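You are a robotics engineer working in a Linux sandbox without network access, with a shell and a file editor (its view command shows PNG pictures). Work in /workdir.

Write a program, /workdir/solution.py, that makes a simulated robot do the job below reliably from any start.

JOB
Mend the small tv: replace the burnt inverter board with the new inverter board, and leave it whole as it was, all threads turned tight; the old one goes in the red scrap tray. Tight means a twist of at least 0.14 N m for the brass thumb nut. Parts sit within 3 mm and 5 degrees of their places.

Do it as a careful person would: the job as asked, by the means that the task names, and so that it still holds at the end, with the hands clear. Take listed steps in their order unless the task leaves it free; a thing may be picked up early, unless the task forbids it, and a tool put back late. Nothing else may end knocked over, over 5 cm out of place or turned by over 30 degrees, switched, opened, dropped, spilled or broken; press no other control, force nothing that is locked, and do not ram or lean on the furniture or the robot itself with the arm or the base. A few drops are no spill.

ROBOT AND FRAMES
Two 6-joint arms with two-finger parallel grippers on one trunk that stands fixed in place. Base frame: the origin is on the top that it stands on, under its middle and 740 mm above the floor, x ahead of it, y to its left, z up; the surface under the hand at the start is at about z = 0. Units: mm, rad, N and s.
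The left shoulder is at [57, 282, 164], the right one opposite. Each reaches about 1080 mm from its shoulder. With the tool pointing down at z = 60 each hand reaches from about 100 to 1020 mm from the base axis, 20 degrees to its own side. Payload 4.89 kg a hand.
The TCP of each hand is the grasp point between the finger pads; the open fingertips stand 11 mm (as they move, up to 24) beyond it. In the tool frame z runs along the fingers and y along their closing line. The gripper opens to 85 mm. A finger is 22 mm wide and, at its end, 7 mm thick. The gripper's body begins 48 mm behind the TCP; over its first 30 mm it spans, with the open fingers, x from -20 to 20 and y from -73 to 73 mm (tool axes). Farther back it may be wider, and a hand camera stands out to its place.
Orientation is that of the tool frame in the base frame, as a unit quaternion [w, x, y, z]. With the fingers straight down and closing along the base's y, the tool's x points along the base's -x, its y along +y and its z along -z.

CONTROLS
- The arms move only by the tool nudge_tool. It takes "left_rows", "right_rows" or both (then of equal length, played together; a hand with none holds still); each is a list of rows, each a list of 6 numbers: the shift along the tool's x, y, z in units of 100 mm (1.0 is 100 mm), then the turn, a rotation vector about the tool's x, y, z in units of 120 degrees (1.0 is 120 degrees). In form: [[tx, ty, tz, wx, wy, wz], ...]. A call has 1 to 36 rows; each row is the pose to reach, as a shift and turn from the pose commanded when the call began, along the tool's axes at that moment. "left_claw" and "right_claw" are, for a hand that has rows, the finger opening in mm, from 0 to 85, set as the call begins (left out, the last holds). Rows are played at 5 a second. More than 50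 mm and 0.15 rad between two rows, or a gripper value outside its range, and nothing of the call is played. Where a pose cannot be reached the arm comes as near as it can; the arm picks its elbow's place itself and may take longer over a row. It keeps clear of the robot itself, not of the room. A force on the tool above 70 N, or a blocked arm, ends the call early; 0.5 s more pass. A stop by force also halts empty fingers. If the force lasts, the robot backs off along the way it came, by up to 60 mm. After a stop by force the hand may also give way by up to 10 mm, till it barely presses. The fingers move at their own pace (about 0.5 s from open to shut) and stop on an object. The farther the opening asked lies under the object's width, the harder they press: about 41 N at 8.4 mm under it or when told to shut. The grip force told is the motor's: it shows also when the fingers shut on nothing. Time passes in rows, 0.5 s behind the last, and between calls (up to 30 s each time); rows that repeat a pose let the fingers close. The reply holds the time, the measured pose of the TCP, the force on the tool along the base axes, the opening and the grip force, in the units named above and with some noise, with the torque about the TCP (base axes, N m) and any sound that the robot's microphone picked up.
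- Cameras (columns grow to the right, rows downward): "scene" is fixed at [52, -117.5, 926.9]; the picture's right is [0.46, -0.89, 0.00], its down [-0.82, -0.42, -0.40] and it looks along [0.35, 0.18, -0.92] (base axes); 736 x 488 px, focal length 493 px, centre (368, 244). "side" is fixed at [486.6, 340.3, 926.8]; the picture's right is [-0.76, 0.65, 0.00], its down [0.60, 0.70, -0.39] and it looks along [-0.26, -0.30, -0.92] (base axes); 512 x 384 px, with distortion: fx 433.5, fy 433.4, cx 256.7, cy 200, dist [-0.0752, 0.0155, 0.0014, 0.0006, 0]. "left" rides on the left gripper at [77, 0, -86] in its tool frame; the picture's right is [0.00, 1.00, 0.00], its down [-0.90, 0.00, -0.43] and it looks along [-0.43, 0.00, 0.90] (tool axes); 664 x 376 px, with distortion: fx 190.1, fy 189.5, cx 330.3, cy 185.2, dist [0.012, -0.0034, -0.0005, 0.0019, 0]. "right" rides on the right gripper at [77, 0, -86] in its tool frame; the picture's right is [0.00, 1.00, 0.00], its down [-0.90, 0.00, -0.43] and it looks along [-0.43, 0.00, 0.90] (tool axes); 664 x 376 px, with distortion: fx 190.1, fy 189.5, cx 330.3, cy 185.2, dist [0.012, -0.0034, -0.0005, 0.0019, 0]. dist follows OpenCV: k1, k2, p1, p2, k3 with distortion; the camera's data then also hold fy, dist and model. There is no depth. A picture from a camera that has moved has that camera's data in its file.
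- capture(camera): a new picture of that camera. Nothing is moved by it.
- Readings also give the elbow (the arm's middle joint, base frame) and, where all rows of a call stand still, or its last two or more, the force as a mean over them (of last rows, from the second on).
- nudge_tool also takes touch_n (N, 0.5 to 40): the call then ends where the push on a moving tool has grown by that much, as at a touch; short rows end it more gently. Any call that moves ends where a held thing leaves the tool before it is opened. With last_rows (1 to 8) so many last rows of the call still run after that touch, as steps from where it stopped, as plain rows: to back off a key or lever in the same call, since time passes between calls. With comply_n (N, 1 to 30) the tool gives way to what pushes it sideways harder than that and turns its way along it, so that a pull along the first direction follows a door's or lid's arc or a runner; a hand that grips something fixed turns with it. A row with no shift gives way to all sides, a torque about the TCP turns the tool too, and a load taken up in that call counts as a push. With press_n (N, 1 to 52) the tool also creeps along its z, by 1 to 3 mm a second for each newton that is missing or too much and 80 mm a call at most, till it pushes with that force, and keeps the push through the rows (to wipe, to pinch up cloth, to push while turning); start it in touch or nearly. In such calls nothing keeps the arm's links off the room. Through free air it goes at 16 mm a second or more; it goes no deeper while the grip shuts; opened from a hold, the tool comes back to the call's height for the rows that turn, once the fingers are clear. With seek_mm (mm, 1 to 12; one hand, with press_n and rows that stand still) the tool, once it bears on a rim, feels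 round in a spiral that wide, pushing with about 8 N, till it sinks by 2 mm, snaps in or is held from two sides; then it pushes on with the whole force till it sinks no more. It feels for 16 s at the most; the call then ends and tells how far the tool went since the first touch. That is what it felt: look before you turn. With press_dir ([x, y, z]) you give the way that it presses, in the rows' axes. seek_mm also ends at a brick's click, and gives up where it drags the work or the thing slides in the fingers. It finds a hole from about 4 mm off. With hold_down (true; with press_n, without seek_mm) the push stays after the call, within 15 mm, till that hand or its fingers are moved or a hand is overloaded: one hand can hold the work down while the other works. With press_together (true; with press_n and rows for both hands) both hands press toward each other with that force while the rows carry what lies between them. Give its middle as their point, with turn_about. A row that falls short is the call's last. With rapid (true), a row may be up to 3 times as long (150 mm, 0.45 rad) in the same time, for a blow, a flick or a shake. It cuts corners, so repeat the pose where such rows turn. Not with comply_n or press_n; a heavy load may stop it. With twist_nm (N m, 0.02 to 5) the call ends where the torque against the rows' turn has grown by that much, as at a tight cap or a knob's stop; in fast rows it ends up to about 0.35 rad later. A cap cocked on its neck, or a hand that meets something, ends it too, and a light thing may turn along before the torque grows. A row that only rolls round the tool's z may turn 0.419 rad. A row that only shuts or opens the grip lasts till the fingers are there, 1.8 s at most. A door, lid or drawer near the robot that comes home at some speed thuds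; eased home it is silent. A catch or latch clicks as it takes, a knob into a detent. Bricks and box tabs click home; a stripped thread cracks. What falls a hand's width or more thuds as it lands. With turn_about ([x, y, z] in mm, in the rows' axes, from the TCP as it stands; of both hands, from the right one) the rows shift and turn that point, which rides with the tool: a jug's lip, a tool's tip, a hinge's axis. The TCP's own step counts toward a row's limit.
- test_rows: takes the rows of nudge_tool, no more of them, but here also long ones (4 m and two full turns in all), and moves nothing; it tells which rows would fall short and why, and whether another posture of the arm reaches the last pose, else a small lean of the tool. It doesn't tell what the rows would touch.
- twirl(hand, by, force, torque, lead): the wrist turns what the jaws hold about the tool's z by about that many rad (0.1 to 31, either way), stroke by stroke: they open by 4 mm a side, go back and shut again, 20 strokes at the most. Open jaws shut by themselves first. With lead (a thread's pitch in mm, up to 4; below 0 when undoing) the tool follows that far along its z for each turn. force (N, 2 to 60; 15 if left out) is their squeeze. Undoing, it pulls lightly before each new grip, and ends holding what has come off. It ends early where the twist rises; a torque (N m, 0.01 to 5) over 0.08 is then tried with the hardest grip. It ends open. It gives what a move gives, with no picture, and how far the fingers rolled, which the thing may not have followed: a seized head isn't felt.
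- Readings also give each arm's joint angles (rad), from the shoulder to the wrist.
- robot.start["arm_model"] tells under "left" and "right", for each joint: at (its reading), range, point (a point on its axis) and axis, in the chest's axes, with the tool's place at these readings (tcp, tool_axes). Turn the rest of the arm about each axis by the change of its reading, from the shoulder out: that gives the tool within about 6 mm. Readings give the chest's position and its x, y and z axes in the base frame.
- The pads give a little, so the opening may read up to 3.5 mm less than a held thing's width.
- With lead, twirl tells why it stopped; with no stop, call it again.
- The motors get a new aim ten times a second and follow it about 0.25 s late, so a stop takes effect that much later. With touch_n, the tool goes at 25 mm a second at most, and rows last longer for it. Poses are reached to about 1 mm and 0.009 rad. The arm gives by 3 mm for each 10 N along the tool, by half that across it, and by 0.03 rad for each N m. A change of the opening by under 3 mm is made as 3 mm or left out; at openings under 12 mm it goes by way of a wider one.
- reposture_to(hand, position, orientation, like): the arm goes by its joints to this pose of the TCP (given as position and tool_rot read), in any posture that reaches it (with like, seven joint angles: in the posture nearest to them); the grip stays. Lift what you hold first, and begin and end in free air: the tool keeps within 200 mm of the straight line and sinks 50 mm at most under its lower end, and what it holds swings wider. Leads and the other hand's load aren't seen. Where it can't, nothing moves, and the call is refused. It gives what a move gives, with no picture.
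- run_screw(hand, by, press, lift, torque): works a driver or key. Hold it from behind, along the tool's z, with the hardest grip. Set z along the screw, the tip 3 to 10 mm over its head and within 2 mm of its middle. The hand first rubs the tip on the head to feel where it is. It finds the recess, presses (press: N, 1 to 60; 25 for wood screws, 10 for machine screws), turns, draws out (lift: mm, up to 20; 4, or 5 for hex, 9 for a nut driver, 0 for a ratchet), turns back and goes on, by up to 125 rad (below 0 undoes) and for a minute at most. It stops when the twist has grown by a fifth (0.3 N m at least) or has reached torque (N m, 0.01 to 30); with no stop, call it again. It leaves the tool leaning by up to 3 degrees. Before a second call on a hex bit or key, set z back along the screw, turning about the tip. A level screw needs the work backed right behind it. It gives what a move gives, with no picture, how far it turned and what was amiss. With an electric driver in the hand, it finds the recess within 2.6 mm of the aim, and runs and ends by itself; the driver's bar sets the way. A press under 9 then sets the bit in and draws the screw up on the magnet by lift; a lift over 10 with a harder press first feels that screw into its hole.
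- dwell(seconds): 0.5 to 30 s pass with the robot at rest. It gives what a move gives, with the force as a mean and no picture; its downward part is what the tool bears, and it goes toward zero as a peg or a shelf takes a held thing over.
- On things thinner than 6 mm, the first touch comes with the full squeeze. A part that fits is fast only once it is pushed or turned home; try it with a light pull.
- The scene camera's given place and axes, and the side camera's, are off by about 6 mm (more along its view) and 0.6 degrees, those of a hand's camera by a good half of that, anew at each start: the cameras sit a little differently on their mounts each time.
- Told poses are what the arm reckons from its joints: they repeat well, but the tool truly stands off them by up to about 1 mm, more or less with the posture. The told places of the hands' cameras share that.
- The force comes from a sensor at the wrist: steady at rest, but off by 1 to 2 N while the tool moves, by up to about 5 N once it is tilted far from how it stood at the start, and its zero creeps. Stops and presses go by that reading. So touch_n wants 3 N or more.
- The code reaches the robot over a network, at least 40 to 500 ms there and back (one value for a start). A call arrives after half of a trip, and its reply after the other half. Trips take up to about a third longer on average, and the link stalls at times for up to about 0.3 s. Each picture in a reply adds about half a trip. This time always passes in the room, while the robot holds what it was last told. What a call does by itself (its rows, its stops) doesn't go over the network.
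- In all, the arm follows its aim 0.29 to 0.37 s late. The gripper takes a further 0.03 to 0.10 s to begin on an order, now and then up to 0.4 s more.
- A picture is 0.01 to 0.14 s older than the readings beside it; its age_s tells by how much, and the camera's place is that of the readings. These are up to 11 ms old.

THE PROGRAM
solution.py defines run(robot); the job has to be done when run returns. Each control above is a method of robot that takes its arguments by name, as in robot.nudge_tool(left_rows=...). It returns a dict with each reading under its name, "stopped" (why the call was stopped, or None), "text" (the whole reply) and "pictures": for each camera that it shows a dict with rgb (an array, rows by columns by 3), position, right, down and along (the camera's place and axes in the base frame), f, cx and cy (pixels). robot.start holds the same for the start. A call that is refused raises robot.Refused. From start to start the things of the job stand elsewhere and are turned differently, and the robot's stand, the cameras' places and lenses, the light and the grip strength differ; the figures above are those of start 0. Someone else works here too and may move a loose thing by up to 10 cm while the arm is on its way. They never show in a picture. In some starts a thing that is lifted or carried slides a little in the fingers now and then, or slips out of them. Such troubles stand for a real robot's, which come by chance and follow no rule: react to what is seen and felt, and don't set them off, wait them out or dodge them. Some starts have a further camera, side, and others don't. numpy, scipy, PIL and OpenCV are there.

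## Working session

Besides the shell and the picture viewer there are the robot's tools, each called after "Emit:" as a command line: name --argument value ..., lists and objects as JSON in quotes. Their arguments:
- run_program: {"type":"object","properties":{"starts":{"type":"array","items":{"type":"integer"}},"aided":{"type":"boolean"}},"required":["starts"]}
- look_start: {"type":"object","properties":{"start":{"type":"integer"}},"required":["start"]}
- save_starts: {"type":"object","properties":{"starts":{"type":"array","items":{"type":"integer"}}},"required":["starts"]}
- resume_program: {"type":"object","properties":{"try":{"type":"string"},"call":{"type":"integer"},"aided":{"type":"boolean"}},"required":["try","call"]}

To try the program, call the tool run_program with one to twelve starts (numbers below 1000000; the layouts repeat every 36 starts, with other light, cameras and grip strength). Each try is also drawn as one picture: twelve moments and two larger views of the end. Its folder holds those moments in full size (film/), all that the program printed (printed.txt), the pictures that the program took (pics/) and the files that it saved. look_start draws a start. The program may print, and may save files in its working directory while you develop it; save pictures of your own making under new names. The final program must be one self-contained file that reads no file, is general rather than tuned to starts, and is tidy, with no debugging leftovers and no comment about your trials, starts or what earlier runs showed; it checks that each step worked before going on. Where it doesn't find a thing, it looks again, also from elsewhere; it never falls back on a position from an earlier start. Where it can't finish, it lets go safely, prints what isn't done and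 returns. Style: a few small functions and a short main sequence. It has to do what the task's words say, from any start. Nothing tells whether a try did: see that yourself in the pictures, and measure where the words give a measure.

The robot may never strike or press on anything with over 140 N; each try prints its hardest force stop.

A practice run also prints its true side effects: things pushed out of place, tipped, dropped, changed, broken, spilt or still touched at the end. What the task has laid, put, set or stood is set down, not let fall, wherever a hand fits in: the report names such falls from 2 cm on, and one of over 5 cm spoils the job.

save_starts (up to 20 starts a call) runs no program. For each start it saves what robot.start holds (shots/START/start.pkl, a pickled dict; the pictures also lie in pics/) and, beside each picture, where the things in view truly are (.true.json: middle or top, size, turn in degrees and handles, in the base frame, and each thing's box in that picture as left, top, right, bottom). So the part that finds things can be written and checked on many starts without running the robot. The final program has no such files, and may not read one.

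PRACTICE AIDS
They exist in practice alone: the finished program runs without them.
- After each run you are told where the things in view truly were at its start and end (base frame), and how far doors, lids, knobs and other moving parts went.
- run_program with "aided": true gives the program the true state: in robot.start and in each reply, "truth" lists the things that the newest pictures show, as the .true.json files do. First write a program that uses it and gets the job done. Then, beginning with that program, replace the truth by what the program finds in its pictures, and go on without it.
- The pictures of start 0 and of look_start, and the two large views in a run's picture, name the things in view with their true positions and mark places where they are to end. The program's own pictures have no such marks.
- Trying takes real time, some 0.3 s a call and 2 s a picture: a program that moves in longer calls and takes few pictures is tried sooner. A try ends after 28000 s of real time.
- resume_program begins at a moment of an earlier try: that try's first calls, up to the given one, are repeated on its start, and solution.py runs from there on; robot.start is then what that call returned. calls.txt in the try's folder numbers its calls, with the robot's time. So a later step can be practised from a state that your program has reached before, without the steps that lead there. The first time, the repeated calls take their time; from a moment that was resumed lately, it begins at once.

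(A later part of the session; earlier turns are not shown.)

```bash
cd /workdir/src; ls -la; cat mk.sh; wc -l *.py; cat e_job.py
```

```text
total 420
drwxr-xr-x 7 agent agent   4096 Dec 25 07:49 .
drwxr-xr-x 8 agent agent   4096 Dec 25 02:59 ..
-rw-r--r-- 1 agent agent   1499 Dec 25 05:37 a_head.py
-rw-r--r-- 1 agent agent  10131 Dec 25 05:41 b_vision.py
-rwxr-xr-x 1 agent agent    374 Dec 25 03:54 brief.sh
-rw-r--r-- 1 agent agent   7393 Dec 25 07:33 c_motion.py
-rw-r--r-- 1 agent agent  13677 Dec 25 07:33 d_things.py
-rw-r--r-- 1 agent agent   4059 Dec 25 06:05 dev.py
-rw-r--r-- 1 agent agent    314 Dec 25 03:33 dev2.py
-rw-r--r-- 1 agent agent   1135 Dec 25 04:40 dev3.py
-rw-r--r-- 1 agent agent    668 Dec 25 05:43 dev4.py
-rw-r--r-- 1 agent agent 134056 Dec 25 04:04 ds.pkl
-rw-r--r-- 1 agent agent   1789 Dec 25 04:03 ds.py
-rw-r--r-- 1 agent agent  22879 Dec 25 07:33 e_job.py
-rwxr-xr-x 1 agent agent    199 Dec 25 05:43 ev.sh
drwxr-xr-x 2 agent agent   4096 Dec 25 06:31 good1
drwxr-xr-x 2 agent agent   4096 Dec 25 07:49 good2
-rw-r--r-- 1 agent agent   1020 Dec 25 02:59 guard.py
-rw-r--r-- 1 agent agent   2079 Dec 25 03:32 lab.py
-rw-r--r-- 1 agent agent    762 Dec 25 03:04 m1.pkl
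-rw-r--r-- 1 agent agent    762 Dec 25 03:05 m2.pkl
-rwxr-xr-x 1 agent agent    367 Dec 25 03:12 mk.sh
-rw-r--r-- 1 agent agent  10886 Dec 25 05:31 nuts.pkl
drwxr-xr-x 2 agent agent   4096 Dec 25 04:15 old1
drwxr-xr-x 2 agent agent   4096 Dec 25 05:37 old2
drwxr-xr-x 2 agent agent   4096 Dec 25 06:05 old3
-rwxr-xr-x 1 agent agent    752 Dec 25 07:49 sum.sh
-rw-r--r-- 1 agent agent   1147 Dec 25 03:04 t1.py
-rw-r--r-- 1 agent agent    634 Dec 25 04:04 t10.py
-rw-r--r-- 1 agent agent    769 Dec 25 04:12 t11.py
-rw-r--r-- 1 agent agent    810 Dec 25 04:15 t12.py
-rw-r--r-- 1 agent agent    896 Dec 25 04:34 t13.py
-rw-r--r-- 1 agent agent    689 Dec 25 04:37 t14.py
-rw-r--r-- 1 agent agent   3920 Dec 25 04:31 t15.py
-rw-r--r-- 1 agent agent    871 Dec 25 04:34 t16.py
-rw-r--r-- 1 agent agent    627 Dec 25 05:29 t17.py
-rw-r--r-- 1 agent agent   1301 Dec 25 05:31 t18.py
-rw-r--r-- 1 agent agent    675 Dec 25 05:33 t19.py
-rw-r--r-- 1 agent agent   1759 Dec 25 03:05 t2.py
-rw-r--r-- 1 agent agent    611 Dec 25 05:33 t20.py
-rw-r--r-- 1 agent agent    846 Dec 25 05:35 t21.py
-rw-r--r-- 1 agent agent    740 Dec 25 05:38 t22.py
-rw-r--r-- 1 agent agent    623 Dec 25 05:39 t23.py
-rw-r--r-- 1 agent agent   1178 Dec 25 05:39 t24.py
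-rw-r--r-- 1 agent agent   1725 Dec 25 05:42 t25.py
-rw-r--r-- 1 agent agent    334 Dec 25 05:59 t26.py
-rw-r--r-- 1 agent agent   1518 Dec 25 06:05 t27.py
-rw-r--r-- 1 agent agent   1339 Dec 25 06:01 t28.py
-rw-r--r-- 1 agent agent    810 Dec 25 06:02 t29.py
-rw-r--r-- 1 agent agent   1646 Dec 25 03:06 t3.py
-rw-r--r-- 1 agent agent   1134 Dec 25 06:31 t30.py
-rw-r--r-- 1 agent agent   1164 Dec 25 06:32 t31.py
-rw-r--r-- 1 agent agent   1009 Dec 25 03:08 t4.py
-rw-r--r-- 1 agent agent   1007 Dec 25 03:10 t5.py
-rw-r--r-- 1 agent agent    859 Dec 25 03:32 t6.py
-rw-r--r-- 1 agent agent   1480 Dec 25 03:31 t7.py
-rw-r--r-- 1 agent agent   1173 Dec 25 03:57 t8.py
-rw-r--r-- 1 agent agent    796 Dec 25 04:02 t9.py
-rw-r--r-- 1 agent agent   2483 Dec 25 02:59 x1.py
-rw-r--r-- 1 agent agent   1012 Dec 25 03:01 x2.py
#!/bin/sh
cd /workdir/src
if [ "$1" = final ]; then cat a_head.py b_vision.py c_motion.py d_things.py e_job.py | sed -e :a -e '/^\n*$/{$d;N;ba' -e '}' > ../solution.py
else cat a_head.py b_vision.py c_motion.py d_things.py e_job.py guard.py dev.py $1 > ../solution.py; fi
python3 -c "import ast;ast.parse(open('/workdir/solution.py').read())" && wc -l ../solution.py
    64 a_head.py
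   179 b_vision.py
   170 c_motion.py
   258 d_things.py
    78 dev.py
    12 dev2.py
    23 dev3.py
    12 dev4.py
    29 ds.py
   454 e_job.py
    22 guard.py
    36 lab.py
    18 t1.py
     8 t10.py
    15 t11.py
    13 t12.py
    12 t13.py
    11 t14.py
    59 t15.py
    15 t16.py
    11 t17.py
    25 t18.py
    13 t19.py
    22 t2.py
     9 t20.py
    17 t21.py
    10 t22.py
    12 t23.py
    19 t24.py
    20 t25.py
     7 t26.py
    28 t27.py
    19 t28.py
    16 t29.py
    20 t3.py
    20 t30.py
    17 t31.py
    19 t4.py
    17 t5.py
    15 t6.py
    22 t7.py
    20 t8.py
    14 t9.py
    45 x1.py
    22 x2.py
  1947 total
# ---------------------------------------------------------------- finding

LOOKOUTS = (pose(330, 300, 400), pose(250, 0, 380, -60), pose(130, 120, 380, -170), pose(330, 300, 400, 140))
RIGHT_HAND_REST = pose(255, -158, 680, 30)
TV_TRANSFORMER = cuboid(70, 100, 87, 113, 35, 55)


class Table:
    """A map of where the table is bare, but for the things of the job."""
    XS, YS = np.arange(-200., 900, 10), np.arange(-600., 900, 10)

    def __init__(self, views, things):
        points = np.stack(np.broadcast_arrays(self.XS[None], self.YS[:, None], 0), -1)
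        known = np.min([thing.gap(points.reshape(-1, 3)) for thing in things], axis=0).reshape(points.shape[:2]) < 40
        bare = known | (np.linalg.norm(points[..., :2] - ARM_AXIS, axis=-1) < 240)
        middle = np.linalg.norm(points[..., :2] - (200, 100), axis=-1) < 280
        for view in views:
            colours, seen = view.from_above(self.XS, self.YS, 0)
            tint = cv2.blur(np.diff(np.log(np.maximum(colours, 0) + 10), axis=-1), (3, 3))
            bare |= seen & (abs(tint - np.median(tint[seen & middle & ~known], 0)) < 0.05).all(-1)
        bare = cv2.morphologyEx(np.uint8(bare), cv2.MORPH_CLOSE, np.ones((3, 3)))
        self.distances = 10 * cv2.distanceTransform(bare, cv2.DIST_L2, 5)

    def room(self, points):
        """How far rows of points are from the leaflet, the table's edge and all else that is unknown."""
        cells = np.float32((points[..., :2] - (self.XS[0], self.YS[0])) / 10)
        return cv2.remap(self.distances, cells, None, cv2.INTER_LINEAR)

    def safe_spots(self):
        """Points with room all along the hand's way to them from the inner lane."""
        bearings, distances = np.radians(np.arange(-110, 30, 1.5)), np.arange(INNER_LANE + 15, 830, 15.)
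        spots = ARM_AXIS + distances[None, :, None] * np.c_[np.cos(bearings), np.sin(bearings)][:, None]
        free = np.minimum.accumulate(self.room(spots), axis=1) > 105
        return np.c_[spots[free], np.zeros(free.sum())]


class Scene:
    """The left hand, the things, and what is known of where they are."""

    def __init__(self, robot):
        self.robot, self.hand = robot, Hand(robot, 'left')
        self.tv, self.tray, self.old, self.new = television(), scrap_tray(), inverter(True), inverter(False)
        self.frame, self.cover, self.nuts = insulating_frame(), steel_cover(), [Nut(-STUD), Nut(STUD)]
        self.things = [self.tv, self.tray, self.old, self.new, self.frame, self.cover, *self.nuts]
        for a, b in (self.nuts, (self.old, self.new)):
            a.twin, b.twin = b, a
        self.held = self.grasp = self.table = None
        self.spots = np.zeros((0, 3))

    def others(self, thing):
        return [other for other in self.things if other is not thing]

    def on_tv(self, thing):
        if thing.pose is None or thing is self.held:
            return False
        return thing.pose[2] > 22 and self.tv.gap(thing.pose[:3]) == 0

    def mounted(self, thing):
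        """Whether it is at its seat or, if a nut, anywhere on its stud."""
        p = compose(inverse(compose(self.tv.pose, thing.seat)), thing.pose)
        upright_over_it = np.hypot(*p[:2]) < 3 and tilt(p) < 5 and not thing.toppled
        return upright_over_it and (-4 < p[2] < 12 if thing in self.nuts else abs(p[2]) < 4 and abs(p[3]) < 5)

    def note(self, thing, seen):
        """Take a measured pose, if there is one, as the thing's. What lies on the TV has moved with it."""
        if seen is None:
            return False
        if thing.pose is not None and not (thing in self.nuts and tilt(seen) > 1):
            turned = wrap(seen[3] - (self.tv if thing in self.nuts else thing).pose[3])
            seen = compose(seen, pose(yaw=-thing.symmetry * round(turned / thing.symmetry)))
        if thing is self.tv:
            for rider in list(filter(self.on_tv, self.things)):
                rider.pose = compose(seen, compose(inverse(thing.pose), rider.pose))
        thing.pose, thing.sure = seen, True
        return True

    def look(self):
        """A view from the hand. What it holds is measured in it and then left out of it."""
        view, thing = self.hand.look(), self.held
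        if thing:
            thing.pose = thing.seen_in_hand(view, compose(self.hand.pose, inverse(self.grasp.hand)))
            self.grasp = replace(self.grasp, hand=compose(inverse(thing.pose), self.hand.pose))
            view.hide(thing.corners())
        return view

    def views_from(self, lookouts):
        for lookout in lookouts:
            if self.hand.can_reach(lookout):
                if self.hand.go(route(self.hand.aim, lookout), opening=None if self.held else 85):
                    yield self.look()

    def views_around(self, p, z, turns):
        """Views from over a place, or from as near to it as is safe, facing several ways."""
        over = pose(*min(self.spots, key=lambda spot: apart(spot, p), default=p)[:2], z)
        return self.views_from(over + pose(yaw=neutral_yaw(over) + turn) for turn in turns)

    def without_lookalikes(self, thing, view):
        """The view without what else has the colour of a nut, if one is sought."""
        if thing in self.nuts:
            view.hide(placed(self.tv.pose, TV_TRANSFORMER))
            for other in [thing.twin] if self.mounted(self.new) else [thing.twin, self.new]:
                view.hide(other.corners())
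        return view

    def sweep(self, thing):
        """Views in which to seek a thing, each with the middle and the span of the search: near, then far."""
        for z, turns in () if thing.pose is None else ((170, (0, 120, -120)), (230, (-60, 60, 150))):
            for view in self.views_around(thing.pose, z, turns):
                yield view, thing.pose, z
        for view in self.views_from(LOOKOUTS):
            yield view, pose(220, 0), 450
        yield View(self.robot.capture(camera='scene')['pictures']['scene'], np.zeros(6)), pose(220, 0), 450

    def find(self, thing):
        """Look for a thing from one place after another. A part may lie anyhow, so it is then seen from all sides."""
        for turn, (view, around, span) in zip(itertools.cycle((0, 30, -30)), self.sweep(thing)):
            if thing.grasps:
                seen = thing.glimpsed([self.without_lookalikes(thing, view)], around, span)
                if seen is not None:
                    close = self.views_around(seen, max(HOVER, seen[2] + 85), np.array([0, 120, -120]) + turn)
                    seen = thing.examined([self.without_lookalikes(thing, each) for each in close], seen)
            else:
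                seen = thing.seen_as_before([view], span)
            if self.note(thing, seen):
                return
        raise DeadEnd(f'the {thing.name} is nowhere to be seen')

    def unmoved(self, thing, view):
        """Measure a thing anew; true if it lies about as it did."""
        before, toppled = thing.pose, thing.toppled
        if not self.note(thing, thing.seen_as_before([view], 130)):
            self.find(thing)
        return apart(before, thing.pose) < 12 and abs(wrap(before[3] - thing.pose[3])) < 8 and thing.toppled == toppled

    def calibrate(self):
        """Find the camera mount with which views of the TV from all sides agree; true if they do."""
        tv, views, starts = self.tv, [], []
        for view in itertools.chain(self.views_around(tv.pose, 200, [135]),
                                    self.views_around(tv.pose, 130, (135, 45, -45, -135)),
                                    self.views_from([above(tv.pose)])):
            seen = best_fit(tv.shape, [view], search(tv.shape, view, tv.pose, 40, [pose()]), (20, 20, 15, 8))
            if seen is not None:
                views.append(view)
                starts.append(seen)
        if len(views) > 3:
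            starts[0] = at_height(starts[0], 0)
            seen = fit(tv.shape, views, starts, (30, 30, 0, 10, 0, 0, 5, 5, 8, .5, .5, .5), (4, 4, 3, 2, 2))
            if min(agreement(tv.shape, view, seen) for view in views) > AGREED:
                return self.note(tv, seen)
        self.hand.mount[:] = 0
        self.find(tv)
        return False

    def prepare(self):
        """Move the right arm aside, find the things, measure the camera's mount and map the bare table."""
        right = Hand(self.robot, 'right')
        for hand, p in ((self.hand, at_height(self.hand.aim, 420)), (right, at_height(right.aim, 450)),
                        (self.hand, LOOKOUTS[0]), (right, RIGHT_HAND_REST)):
            if not hand.follow([p]):
                raise DeadEnd(f'the {hand.name} hand cannot get clear')
        views = list(self.views_from(LOOKOUTS))
        if not self.note(self.tv, self.tv.seen_as_before(views, 450)):
            self.find(self.tv)
        if not any(self.calibrate() for _ in range(3)):
            raise DeadEnd('the hand camera cannot be matched to the TV')
        for part in (self.old, self.frame, self.cover, *self.nuts):
            part.pose = compose(self.tv.pose, part.seat)
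        for thing in (self.tray, self.new):
            if not self.note(thing, thing.seen_as_before(views, 450)):
                self.find(thing)
        self.table = Table(views, self.things)
        self.spots = self.table.safe_spots()


# ---------------------------------------------------------------- handling

PITCH, THREAD = 0.8, 4.8  # of the studs, and how far a nut runs down on them
SEATED = 2.7              # a part that stands higher than this above its seat is not on the studs


def approach(at, grasp):
    """The hand's way down to a thing at this pose: upright at first, and at last along the thing's own upright."""
    near = compose(at, grasp.hand + pose(z=20))
    return [at_height(near, max(HOVER, near[2]) + tilt(at)), near, compose(at, grasp.hand)]


class Bench(Scene):
    """The work. A place is a function that gives the poses at which a thing may be set down there."""

    def aside(self, thing):
        """A nut waits on the chassis beside its stud, a plate on bare table as little as can be across the TV."""
        if thing in self.nuts:
            options = [compose(self.tv.pose, pose(np.sign(thing.seat[0]) * 90, 10, 30.5, yaw)) for yaw in (0, 180)]
            return sorted(options, key=lambda p: abs(wrist(p) - wrist(self.hand.aim)))
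        across = np.mean([self.tv.gap(way) == 0 for way in np.linspace(thing.pose[:3], self.spots, 12)], axis=0)
        spots = self.spots[np.argsort(np.linalg.norm(self.spots - thing.pose[:3], axis=1) * (1 + 2 * across))]
        options = []
        for turn in (0, 90, -90):
            yaws = np.array([neutral_yaw(p) for p in spots]) + turn
            half = 35 * np.c_[np.cos(np.radians(yaws)), np.sin(np.radians(yaws)), 0 * yaws]
            gaps = np.min([other.gap(spots + side * half) for other in self.others(thing) for side in (-1, 0, 1)], 0)
            options += [(i, pose(*spots[i], yaws[i])) for i in np.flatnonzero(gaps > 55)[:40:13]]
        return [p for _, p in sorted(options, key=lambda option: option[0])]

    def in_tray(self, thing):
        shifts = itertools.product((0, 18, -18), (0, 22, -22), (0, 180))
        return [compose(self.tray.pose, pose(x, y, 4, yaw)) for x, y, yaw in shifts]

    def on_studs(self, thing):
        return [compose(self.tv.pose, thing.seat + pose(z=THREAD if thing in self.nuts else 0))]

    def target(self, thing, grasp, place):
        """The first pose of the place at which the hand can set the thing down in this grasp."""
        return next((p for p in place(thing) if self.hand.can_reach(compose(p, grasp.hand))), None)

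    def crowded(self, thing, grasp):
        """Whether the fingertips would come down on another thing."""
        tips = placed(thing.pose, grasp.fingertips())
        return not self.mounted(thing) and any(np.any((other.gap(tips) < 1) & (tips[:, 2] < other.corners()[:, 2].max()))
                                               for other in self.others(thing))

    def choose_grasp(self, thing, place):
        """A grasp that serves for the place or, failing that, for shifting the thing to a better spot."""
        options = [(grasp, place) for grasp in (thing.grasps[:1] if place == self.on_studs else thing.grasps)]
        options += [(grasp, self.aside) for grasp in thing.grasps]
        options.sort(key=lambda option: 2 * thing.tried[option[0].way] + self.crowded(thing, option[0]))
        for grasp, aim in options:
            if self.hand.can_reach(compose(thing.pose, grasp.hand)) and self.target(thing, grasp, aim) is not None:
                return grasp, aim
        raise DeadEnd(f'the {thing.name} is out of reach')

    def come_down_on(self, thing, grasp):
        """Lower the open fingers around a thing, after a fresh look at it; gives how far they stay short."""
        self.hand.travel(approach(thing.pose, grasp)[0], opening=grasp.opening)
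        guide = self.tv if self.mounted(thing) else thing
        if not thing.toppled and not self.unmoved(guide, self.look()):
            raise Trouble(f'the {guide.name} was not where it had been')
        way = approach(thing.pose, grasp)
        self.hand.travel(way[0], opening=grasp.opening)
        thing.sure = False
        self.hand.follow(way[1:], 4, touch_n=5)
        short = apart(self.hand.aim, way[-1])
        if short > 4.5 + tilt(thing.pose) / 5:
            thing.tried[grasp.way] += 1
            raise Trouble(f'the fingers met something above the {thing.name}')
        return short

    def pick(self, thing, grasp):
        short = self.come_down_on(thing, grasp)
        if thing in self.nuts and self.mounted(thing):
            self.unscrew()
        if self.hand.grip(grasp.width):
            self.held, self.grasp = thing, replace(grasp, hand=grasp.hand + pose(z=short))
            if self.hand.feel(approach(thing.pose, grasp)[0][2], force=12):
                return
            self.release()
        thing.tried[grasp.way] += 1
        raise Trouble(f'the {thing.name} did not come up with the fingers')

    def hover(self, thing, place):
        """Carry the held thing, low where the TV allows, to above its place; gives its pose there."""
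        support = {self.in_tray: self.tray, self.on_studs: self.tv}.get(place)
        for _ in range(3):
            target = self.target(thing, self.grasp, place)
            if target is None:
                break
            self.hand.travel(above(compose(target, self.grasp.hand)), dip=lambda way: 42 * (self.tv.gap(way) > 110))
            view = self.look()
            if support is None:
                return target
            target = compose(inverse(support.pose), target)
            if self.unmoved(support, view):
                return compose(support.pose, target)
        raise Trouble(f'no place for the {thing.name} is in reach')

    def lower(self, target):
        """Lower the held thing until it rests; gives how far it then is above the target. If that is
        early, it may have slid in the fingers on the way."""
        z = compose(target, self.grasp.hand)[2]
        self.hand.feel(z - 8)
        if self.hand.pose[2] > z + SEATED:
            self.look()
        self.held.pose = compose(self.hand.pose, inverse(self.grasp.hand))
        return self.held.pose[2] - target[2]

    def put(self, thing, place):
        """Set the held thing down at its place, feeling for the studs if it stands on them."""
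        target = self.hover(thing, place)
        self.hand.travel(above(compose(target, self.grasp.hand)))
        height = self.lower(target)
        if place == self.on_studs and height > SEATED:
            self.hand.nudge([self.hand.aim] * 3, press_n=6, seek_mm=3)
            height = self.lower(target)
        if not -6 < height < (SEATED if place == self.on_studs else 10):
            self.spots = self.spots[(np.linalg.norm(self.spots - target[:3], axis=1) > 70) | (target[2] > 0)]
            raise Trouble(f'the {thing.name} did not come to rest at its place')
        thing.pose = pose(*thing.pose[:2], target[2], thing.pose[3])
        self.release()
        self.hand.rise()
        if not self.note(thing, thing.seen_as_before([self.look()], 20)):
            self.find(thing)
        if apart(thing.pose, target) > 15 or place == self.on_studs and not self.mounted(thing):
            thing.tried[self.grasp.way] += 1
            raise Trouble(f'the {thing.name} did not stay at its place')
        thing.tried.clear()

    def release(self):
        self.hand.set_opening(self.grasp.opening)
        self.held = None

    def bring(self, thing, place):
        """Move a thing to a place, by way of another spot if no grasp serves for both."""
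        for _ in range(3):
            grasp, aim = self.choose_grasp(thing, place)
            self.pick(thing, grasp)
            self.put(thing, aim)
            if aim == place:
                return
        raise Trouble(f'no grasp on the {thing.name} serves for its place')

    def recover(self, thing):
        """After trouble: set down what is still held, get clear, and look for the thing if it may have moved."""
        if self.hand.load:
            self.hand.rise()
            self.put(thing, self.aside)
        if self.held:
            thing.pose, self.held = compose(self.hand.pose, inverse(self.grasp.hand)), None
        self.hand.set_opening(min(self.hand.opening + 8, 85))
        self.hand.rise()
        if not thing.sure:
            before = thing.pose
            self.find(thing)
            if np.linalg.norm(before[:2] - thing.pose[:2]) > 30:
                thing.tried.clear()

    def persist(self, thing, step, *args):
        """Do a step with a thing, recovering from any trouble and trying again."""
        for attempt in range(16):
            try:
                if attempt:
                    self.recover(thing)
                return step(thing, *args)
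            except (Trouble, self.robot.Refused) as trouble:
                reason = str(trouble)
        raise DeadEnd(reason)

    def can_lean(self, nut, hand, margin=0):
        """Whether the hand has room and reach to hold a nut in this leaning pose."""
        axis = placed(hand, np.outer(np.linspace(-30, 330, 10), (0, 0, 1)))
        gap = min(other.gap(axis[:7]).min() for other in self.others(nut))
        room = min(self.table.room(axis[None]).min() - 45, gap - 30, polar(axis[-1])[1] - INNER_LANE)
        return room > margin and self.hand.can_reach(hand)

    def room_for(self, grasp):
        """The place on open table at which a nut can be held in this leaning grasp."""
        def place(nut):
            for spot in sorted(self.spots[::3], key=lambda spot: apart(spot, nut.pose)):
                options = (pose(*spot, neutral_yaw(spot) + turn) for turn in range(-150, 151, 30))
                yield from (p for p in options if self.can_lean(nut, compose(p, grasp.hand), 12))
        return place

    def turn_up(self, nut):
        """Give a toppled nut a quarter turn or, if there is no room for that, bring it to where there is."""
        yaws = range(0, 360, 360 if nut.toppled == 90 else 15)
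        for yaw, (take, leave) in itertools.product(yaws, QUARTER_TURNS[nut.toppled]):
            if self.can_lean(nut, compose(nut.pose + pose(yaw=yaw), take.hand)):
                nut.pose = at_height(nut.pose + pose(yaw=yaw), 0)
                self.pick(nut, take)
                nut.topple(nut.toppled - 90)
                self.grasp = leave
                return self.put(nut, self.room_for(leave))
        self.spots = self.spots[np.linalg.norm(self.spots - nut.pose[:3], axis=1) > 30]
        self.bring(nut, self.room_for(take))

    def unscrew(self):
        for _ in range(6):
            self.hand.twirl(by=-20, lead=-PITCH, force=35)
            if 'come off' in self.hand.stopped or 'nothing' in self.hand.stopped:
                return
        raise Trouble('a thumb nut does not come off')

    def tighten(self, nut):
        """Run a nut down from the top of its thread until the twist is well above what counts as tight."""
        grasp, rolled = Grasp(pose(z=27.2), 22, 33), 0
        nut.pose, = self.on_studs(nut)
        self.come_down_on(nut, grasp)
        for torque in (0.25, 0.25, 0.25, 0.25, 0.21, 0.18):
            self.hand.feel(nut.seat[2] + grasp.hand[2] + max(THREAD - PITCH * rolled / (2 * np.pi), 0))
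            rolled += self.hand.twirl(by=16, lead=PITCH, force=25, torque=torque)
            if 'nothing' in self.hand.stopped or 'twist' in self.hand.stopped:
                break
        if 'twist' not in self.hand.stopped:
            raise Trouble('a thumb nut does not get tight')
        self.hand.rise()

    def is_down(self, nut):
        """Touch the nut with shut fingers; true if it is as low as when it clamps the cover."""
        top = nut.seat[2] + nut.extent[-1, 2] + SHUT_FINGERTIPS
        self.hand.set_opening(0)
        self.hand.feel(top - 5)
        height = self.hand.pose[2] - top
        self.hand.rise()
        return abs(height) < 2.8

    def fasten(self, nut):
        for _ in range(6):
            if nut.toppled:
                self.turn_up(nut)
        if nut.toppled:
            raise Trouble('a thumb nut does not stay upright')
        if not self.mounted(nut):
            self.bring(nut, self.on_studs)
        self.tighten(nut)
        if not self.is_down(nut):
            self.bring(nut, self.aside)
            raise Trouble('a thumb nut does not run down')
        nut.pose, nut.sure = compose(self.tv.pose, nut.seat), True

    def get_clear(self):
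        """Set down anything that is still held, and lift the hand away."""
        try:
            if self.hand.load:
                self.hand.feel(0)
                self.release()
        except Trouble:
            pass
        self.hand.follow([at_height(self.hand.aim, 250)], 15)


def steps(bench):
    """What is to be done, in words and as a call."""
    def step(words, thing, work, *args):
        return words.format(thing.name), functools.partial(bench.persist, thing, work, *args)

    return [('finding the things', bench.prepare),
            *(step('taking off the {}', part, bench.bring, bench.aside)
              for part in (*bench.nuts, bench.cover, bench.frame)),
            step('putting the {} in the tray', bench.old, bench.bring, bench.in_tray),
            *(step('mounting the {}', part, bench.bring, bench.on_studs)
              for part in (bench.new, bench.frame, bench.cover)),
            *(step('fastening a {}', nut, bench.fasten) for nut in bench.nuts)]


def run(robot):
    bench = Bench(robot)
    todo = steps(bench)
    try:
        while todo:
            todo[0][1]()
            todo.pop(0)
        print('The TV is mended.')
    except (DeadEnd, robot.Refused) as trouble:
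        print(f'Stopped: {trouble}. Not done: {"; ".join(words for words, _ in todo)}.')
    bench.get_clear()
```

```bash
cd /workdir/src; cat a_head.py b_vision.py
```

```text
"""Replace the burnt inverter board of the small TV, working with the left hand and its camera.

A pose is (x, y, z, yaw, pitch, roll) in mm and degrees. A hand's pose has all
angles at zero when its fingers point down and close along the base's y.
"""
import functools
import itertools
from collections import Counter
from dataclasses import dataclass, field, replace

import cv2
import numpy as np
from scipy.optimize import least_squares
from scipy.spatial.transform import Rotation


class Trouble(Exception):
    """A step did not work and may be tried again."""


class DeadEnd(Exception):
    """The job cannot go on."""


# ---------------------------------------------------------------- poses

def pose(x=0, y=0, z=0, yaw=0, pitch=0, roll=0):
    return np.array([x, y, z, yaw, pitch, roll], float)


def attitude(p):
    return Rotation.from_euler('ZYX', p[3:], degrees=True)


def placed(p, points):
    return attitude(p).apply(points) + p[:3]


def compose(a, b):
    """The pose that is b in the frame of a."""
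    return np.r_[placed(a, b[:3]), (attitude(a) * attitude(b)).as_euler('ZYX', degrees=True)]


def inverse(p):
    back = attitude(p).inv()
    return np.r_[-back.apply(p[:3]), back.as_euler('ZYX', degrees=True)]


def at_height(p, z):
    return np.r_[p[:2], z, p[3:]]


def wrap(angle):
    return (angle + 180) % 360 - 180


def apart(a, b):
    return np.linalg.norm(a[:3] - b[:3])


def tilt(p):
    return np.degrees(np.arccos(np.prod(np.cos(np.radians(p[4:])))))


# ---------------------------------------------------------------- seeing

# Colour contrasts (weights of red, green, blue) by which an outline's inside stands out.
LIGHT, DARK, ANY = (.33, .33, .33), (-.33, -.33, -.33), (0, 0, 0)
BLUE, WARM, GREEN, OLIVE, RED = (-.45, 0, .45), (.45, 0, -.45), (-.6, .6, 0), (-.6, .6, -.3), (.4, -.4, 0)
CELL = 3.0     # mm, in views that are redrawn from above
AGREED = 0.62  # the share of a thing's edges that must show for it to count as seen


def box(x0, x1, y0, y1, z, contrast, wall=0):
    """A rectangle's edge points: rows of x, y, z, outward normal, height of the wall below, contrast."""
    corners = np.array([(x0, y0), (x1, y0), (x1, y1), (x0, y1), (x0, y0)], float)
    rows = []
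    for a, b, normal in zip(corners, corners[1:], [(0, -1), (1, 0), (0, 1), (-1, 0)]):
        for point in np.linspace(a, b, round(np.linalg.norm(b - a) / 3) + 1)[1:-1]:
            rows.append([*point, z, *normal, 0, wall, *contrast])
    return np.array(rows)


def ring(x, y, radius, z, contrast, wall=0):
    """A circle's edge points."""
    turns = np.linspace(0, 2 * np.pi, max(12, round(3 * radius)), endpoint=False)
    return np.array([[x + radius * np.cos(t), y + radius * np.sin(t), z, np.cos(t), np.sin(t), 0, wall, *contrast]
                     for t in turns])


class View:
    """A picture. The mount is the camera's shift (mm) and turn (degrees) from where it is told to be."""

    def __init__(self, picture, mount):
        self.picture, self.mount = picture, mount
        self.rgb = cv2.GaussianBlur(picture['rgb'].astype(np.float32), (0, 0), 0.7)
        self.clear = np.zeros(self.rgb.shape[:2], np.uint8)
        self.clear[4:-4, 4:-4] = 1

    def hide_fingers(self, tcp, opening):
        middle = self.project(tcp)
        finger = np.array([(0.72 * opening, -41), (opening + 22, -41), (opening + 30, 0), (opening + 85, 0),
                           (opening + 245, 150), (0, 150), (0, 52), (0.72 * opening, 52)])
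        for side in (1, -1):
            cv2.fillPoly(self.clear, [np.int32(middle + finger * (side, 1))], 0)

    def project(self, points, mount=None):
        p, mount = self.picture, self.mount if mount is None else mount
        ray = (points - p['position']) @ np.array([p['right'], p['down'], p['along']]).T - mount[:3]
        ray = ray @ Rotation.from_rotvec(mount[3:], degrees=True).as_matrix()
        x, y = np.moveaxis(np.clip(ray[..., :2] / np.maximum(ray[..., 2:], 1), -2.2, 2.2), -1, 0)
        k1, k2, p1, p2, k3 = p.get('dist', np.zeros(5))
        r2 = x * x + y * y
        gain = 1 + r2 * (k1 + r2 * (k2 + r2 * k3))
        u = x * gain + 2 * p1 * x * y + p2 * (r2 + 2 * x * x)
        v = y * gain + 2 * p2 * x * y + p1 * (r2 + 2 * y * y)
        return np.stack([p['cx'] + p['f'] * u, p['cy'] + p.get('fy', p['f']) * v], -1)

    def hide(self, points):
        """Leave out the part of the picture that these points span."""
        cv2.fillConvexPoly(self.clear, cv2.convexHull(np.int32(self.project(points))), 0)

    def shows(self, px):
        u, v = np.moveaxis(np.clip(px, 0, np.array(self.clear.shape[::-1]) - 1).astype(int), -1, 0)
        return self.clear[v, u] > 0

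    def sample(self, px):
        return cv2.remap(self.rgb, np.float32(px), None, cv2.INTER_CUBIC, borderMode=cv2.BORDER_REPLICATE)

    def from_above(self, xs, ys, z):
        """The colours on a level grid, and which of them are in view."""
        px = self.project(np.stack(np.broadcast_arrays(xs[None], ys[:, None], z), -1))
        return self.sample(px), self.shows(px)

    def outline(self, shape, at):
        """The shape's edge points, each at the foot of its wall if that faces the camera."""
        sight = placed(inverse(at), self.picture['position']) - shape[:, :3]
        return shape[:, :3] - np.outer(shape[:, 6] * ((sight * shape[:, 3:6]).sum(1) > 0), [0, 0, 1])

    def edges(self, shape, at, reach):
        """Per point of the shape: the edge within reach pixels, its normal, its strength and how far off it is."""
        points = self.outline(shape, at)
        px, along, out = (self.project(placed(at, points + 0.5 * step))
                          for step in (0, np.cross([0, 0, 1], shape[:, 3:6]), shape[:, 3:6]))
        along = (along - px) / (np.linalg.norm(along - px, axis=1, keepdims=True) + 1e-9)
        normal = np.c_[-along[:, 1], along[:, 0]]
        normal *= np.sign((normal * (out - px)).sum(1, keepdims=True))
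        steps = np.arange(-reach - 1, reach + 1.1, 0.5)
        strip = px[:, None] + steps[:, None] * normal[:, None]
        profile = sum(self.sample(strip + k * along[:, None]) for k in (-0.8, 0, 0.8)) / 3
        drop, contrast = profile[:, :-2] - profile[:, 2:], shape[:, None, 7:]
        slope = np.where(contrast.any(2), (drop * contrast).sum(2), np.sqrt((drop ** 2).mean(2)))
        before, here, after, steps = slope[:, :-2], slope[:, 1:-1], slope[:, 2:], steps[2:-2]
        peaks = np.where((here >= before) & (here > after) & (here > 0), here, 0)
        best = np.arange(len(px)), (np.sqrt(peaks) * np.exp(-(steps / reach) ** 2)).argmax(1)
        bend = np.minimum(before[best] - 2 * here[best] + after[best], -1e-6)
        offset = steps[best[1]] + np.clip(0.25 * (before[best] - after[best]) / bend, -.5, .5)
        return px + offset[:, None] * normal, normal, np.where(self.shows(px), peaks[best], np.nan), offset


def fit(shape, views, starts, slack, reaches=(4, 3, 2, 2)):
    """Lay the shape's edges on those of the views, from a first guess of its pose in each. The slack tells
    how far each number of the pose may stray; six more numbers let the views' camera mount move too."""
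    first = np.r_[starts[0], views[0].mount]
    state, free = first.copy(), np.flatnonzero(slack)
    stiffness = 1 / np.array(slack, float)[free] ** 2
    for reach in reaches:
        outlines = [view.outline(shape, start) for view, start in zip(views, starts)]
        found = [view.edges(shape, start, reach) for view, start in zip(views, starts)]
        edge, normal, strength, _ = map(np.concatenate, zip(*found))
        trust = np.clip(np.nan_to_num(strength) / 5, 0, 1) + 1e-9

        def misses(trial):
            px = [view.project(placed(trial[:6], points), trial[6:]) for view, points in zip(views, outlines)]
            return ((np.vstack(px) - edge) * normal).sum(1)

        for _ in range(4):
            miss = misses(state)
            rates = np.array([(misses(state + 0.01 * np.eye(12)[i]) - miss) / 0.01 for i in free])
            scale = max(0.3 * reach, 1.5 * np.average(abs(miss), weights=trust))
            weighted = rates * trust / (1 + (miss / scale) ** 2) ** 2
            state[free] -= np.linalg.solve(weighted @ rates.T + np.diag(stiffness),
                                           weighted @ miss + stiffness * (state - first)[free])
        views[0].mount[:], starts = state[6:], [state[:6]] * len(views)
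    return state[:6]


def agreement(shape, view, at):
    """The share of the shape's edges in view that the picture bears out."""
    _, _, strength, offset = view.edges(shape, at, 2)
    return np.sum((strength > 2.5) & (abs(offset) < 0.8)) / max(np.isfinite(strength).sum(), 0.5 * len(shape))


def best_fit(shape, views, starts, slack, reaches=(4, 3, 2, 2)):
    """The best fit from several starts, or None if the views bear none of them out."""
    fits = [fit(shape, views, [start] * len(views), slack, reaches) for start in starts]
    scores = [np.mean([agreement(shape, view, p) for view in views]) for p in fits]
    return fits[np.argmax(scores)] if max(scores, default=0) > AGREED else None


def search(shape, view, around, span, stances, count=5):
    """The poses within span of a place at which the shape's edges best meet like ones in the view.
    Each stance, a pose that gives height and slant only, is tried at every place and yaw."""
    shape = shape[np.linspace(0, len(shape) - 1, min(len(shape), 90)).astype(int)]
    margin, cells = int(np.linalg.norm(shape[:, :3], axis=1).max() / CELL) + 1, int(2 * span / CELL) + 1
    steps = np.arange(-margin, cells + margin, 0.5) * CELL - span

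    @functools.cache
    def slopes(level):
        colours, seen = view.from_above(around[0] + steps, around[1] + steps, level * CELL)
        colours = cv2.GaussianBlur(np.log(np.maximum(colours, 0) + 20), (0, 0), 0.7)
        return [cv2.Sobel(colours, -1, *axis) * seen[..., None] for axis in ((1, 0), (0, 1))]

    @functools.cache
    def votes(level, contrast, direction):
        """Where such an edge shows, counting for less among many like it."""
        gx, gy = (cv2.transform(slope, np.float32([contrast if any(contrast) else LIGHT])) for slope in slopes(level))
        c, s = np.float32([np.cos(direction * np.pi / 8), np.sin(direction * np.pi / 8)])
        inward = -(gx * c + gy * s) if any(contrast) else abs(gx * c + gy * s)
        met = np.maximum(inward - 1.5 * abs(gx * s - gy * c), 0) / (cv2.magnitude(gx, gy) + 0.15)
        met = cv2.dilate(met, np.ones((3, 3)))[::2, ::2]
        return met - cv2.GaussianBlur(met, (0, 0), 3)

    tries = [stance + pose(yaw=yaw) for stance in stances for yaw in np.arange(-180, 180, 3)]
    best, winner = np.zeros((cells, cells), np.float32), np.zeros((cells, cells), int)
    contrasts = [tuple(row) for row in shape[:, 7:].tolist()]
    for number, at in enumerate(tries):
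        corners = np.rint(placed(at, shape[:, :3]) / CELL).astype(int) + (margin, margin, 0)
        normals = attitude(at).apply(shape[:, 3:6])
        directions = np.rint(np.arctan2(normals[:, 1], normals[:, 0]) * 8 / np.pi) % 16
        score = np.zeros_like(best)
        for (i, j, level), contrast, direction in zip(corners.tolist(), contrasts, directions.tolist()):
            score += votes(level, contrast, direction)[j:j + cells, i:i + cells]
        winner[score > best] = number
        np.maximum(best, score, out=best)
    found = []
    for _ in range(count):
        cell = cv2.minMaxLoc(best)[3]
        found.append(tries[winner[cell[::-1]]] + pose(*(around[:2] + CELL * np.array(cell) - span)))
        cv2.circle(best, cell, 3, 0, -1)
    return found
```

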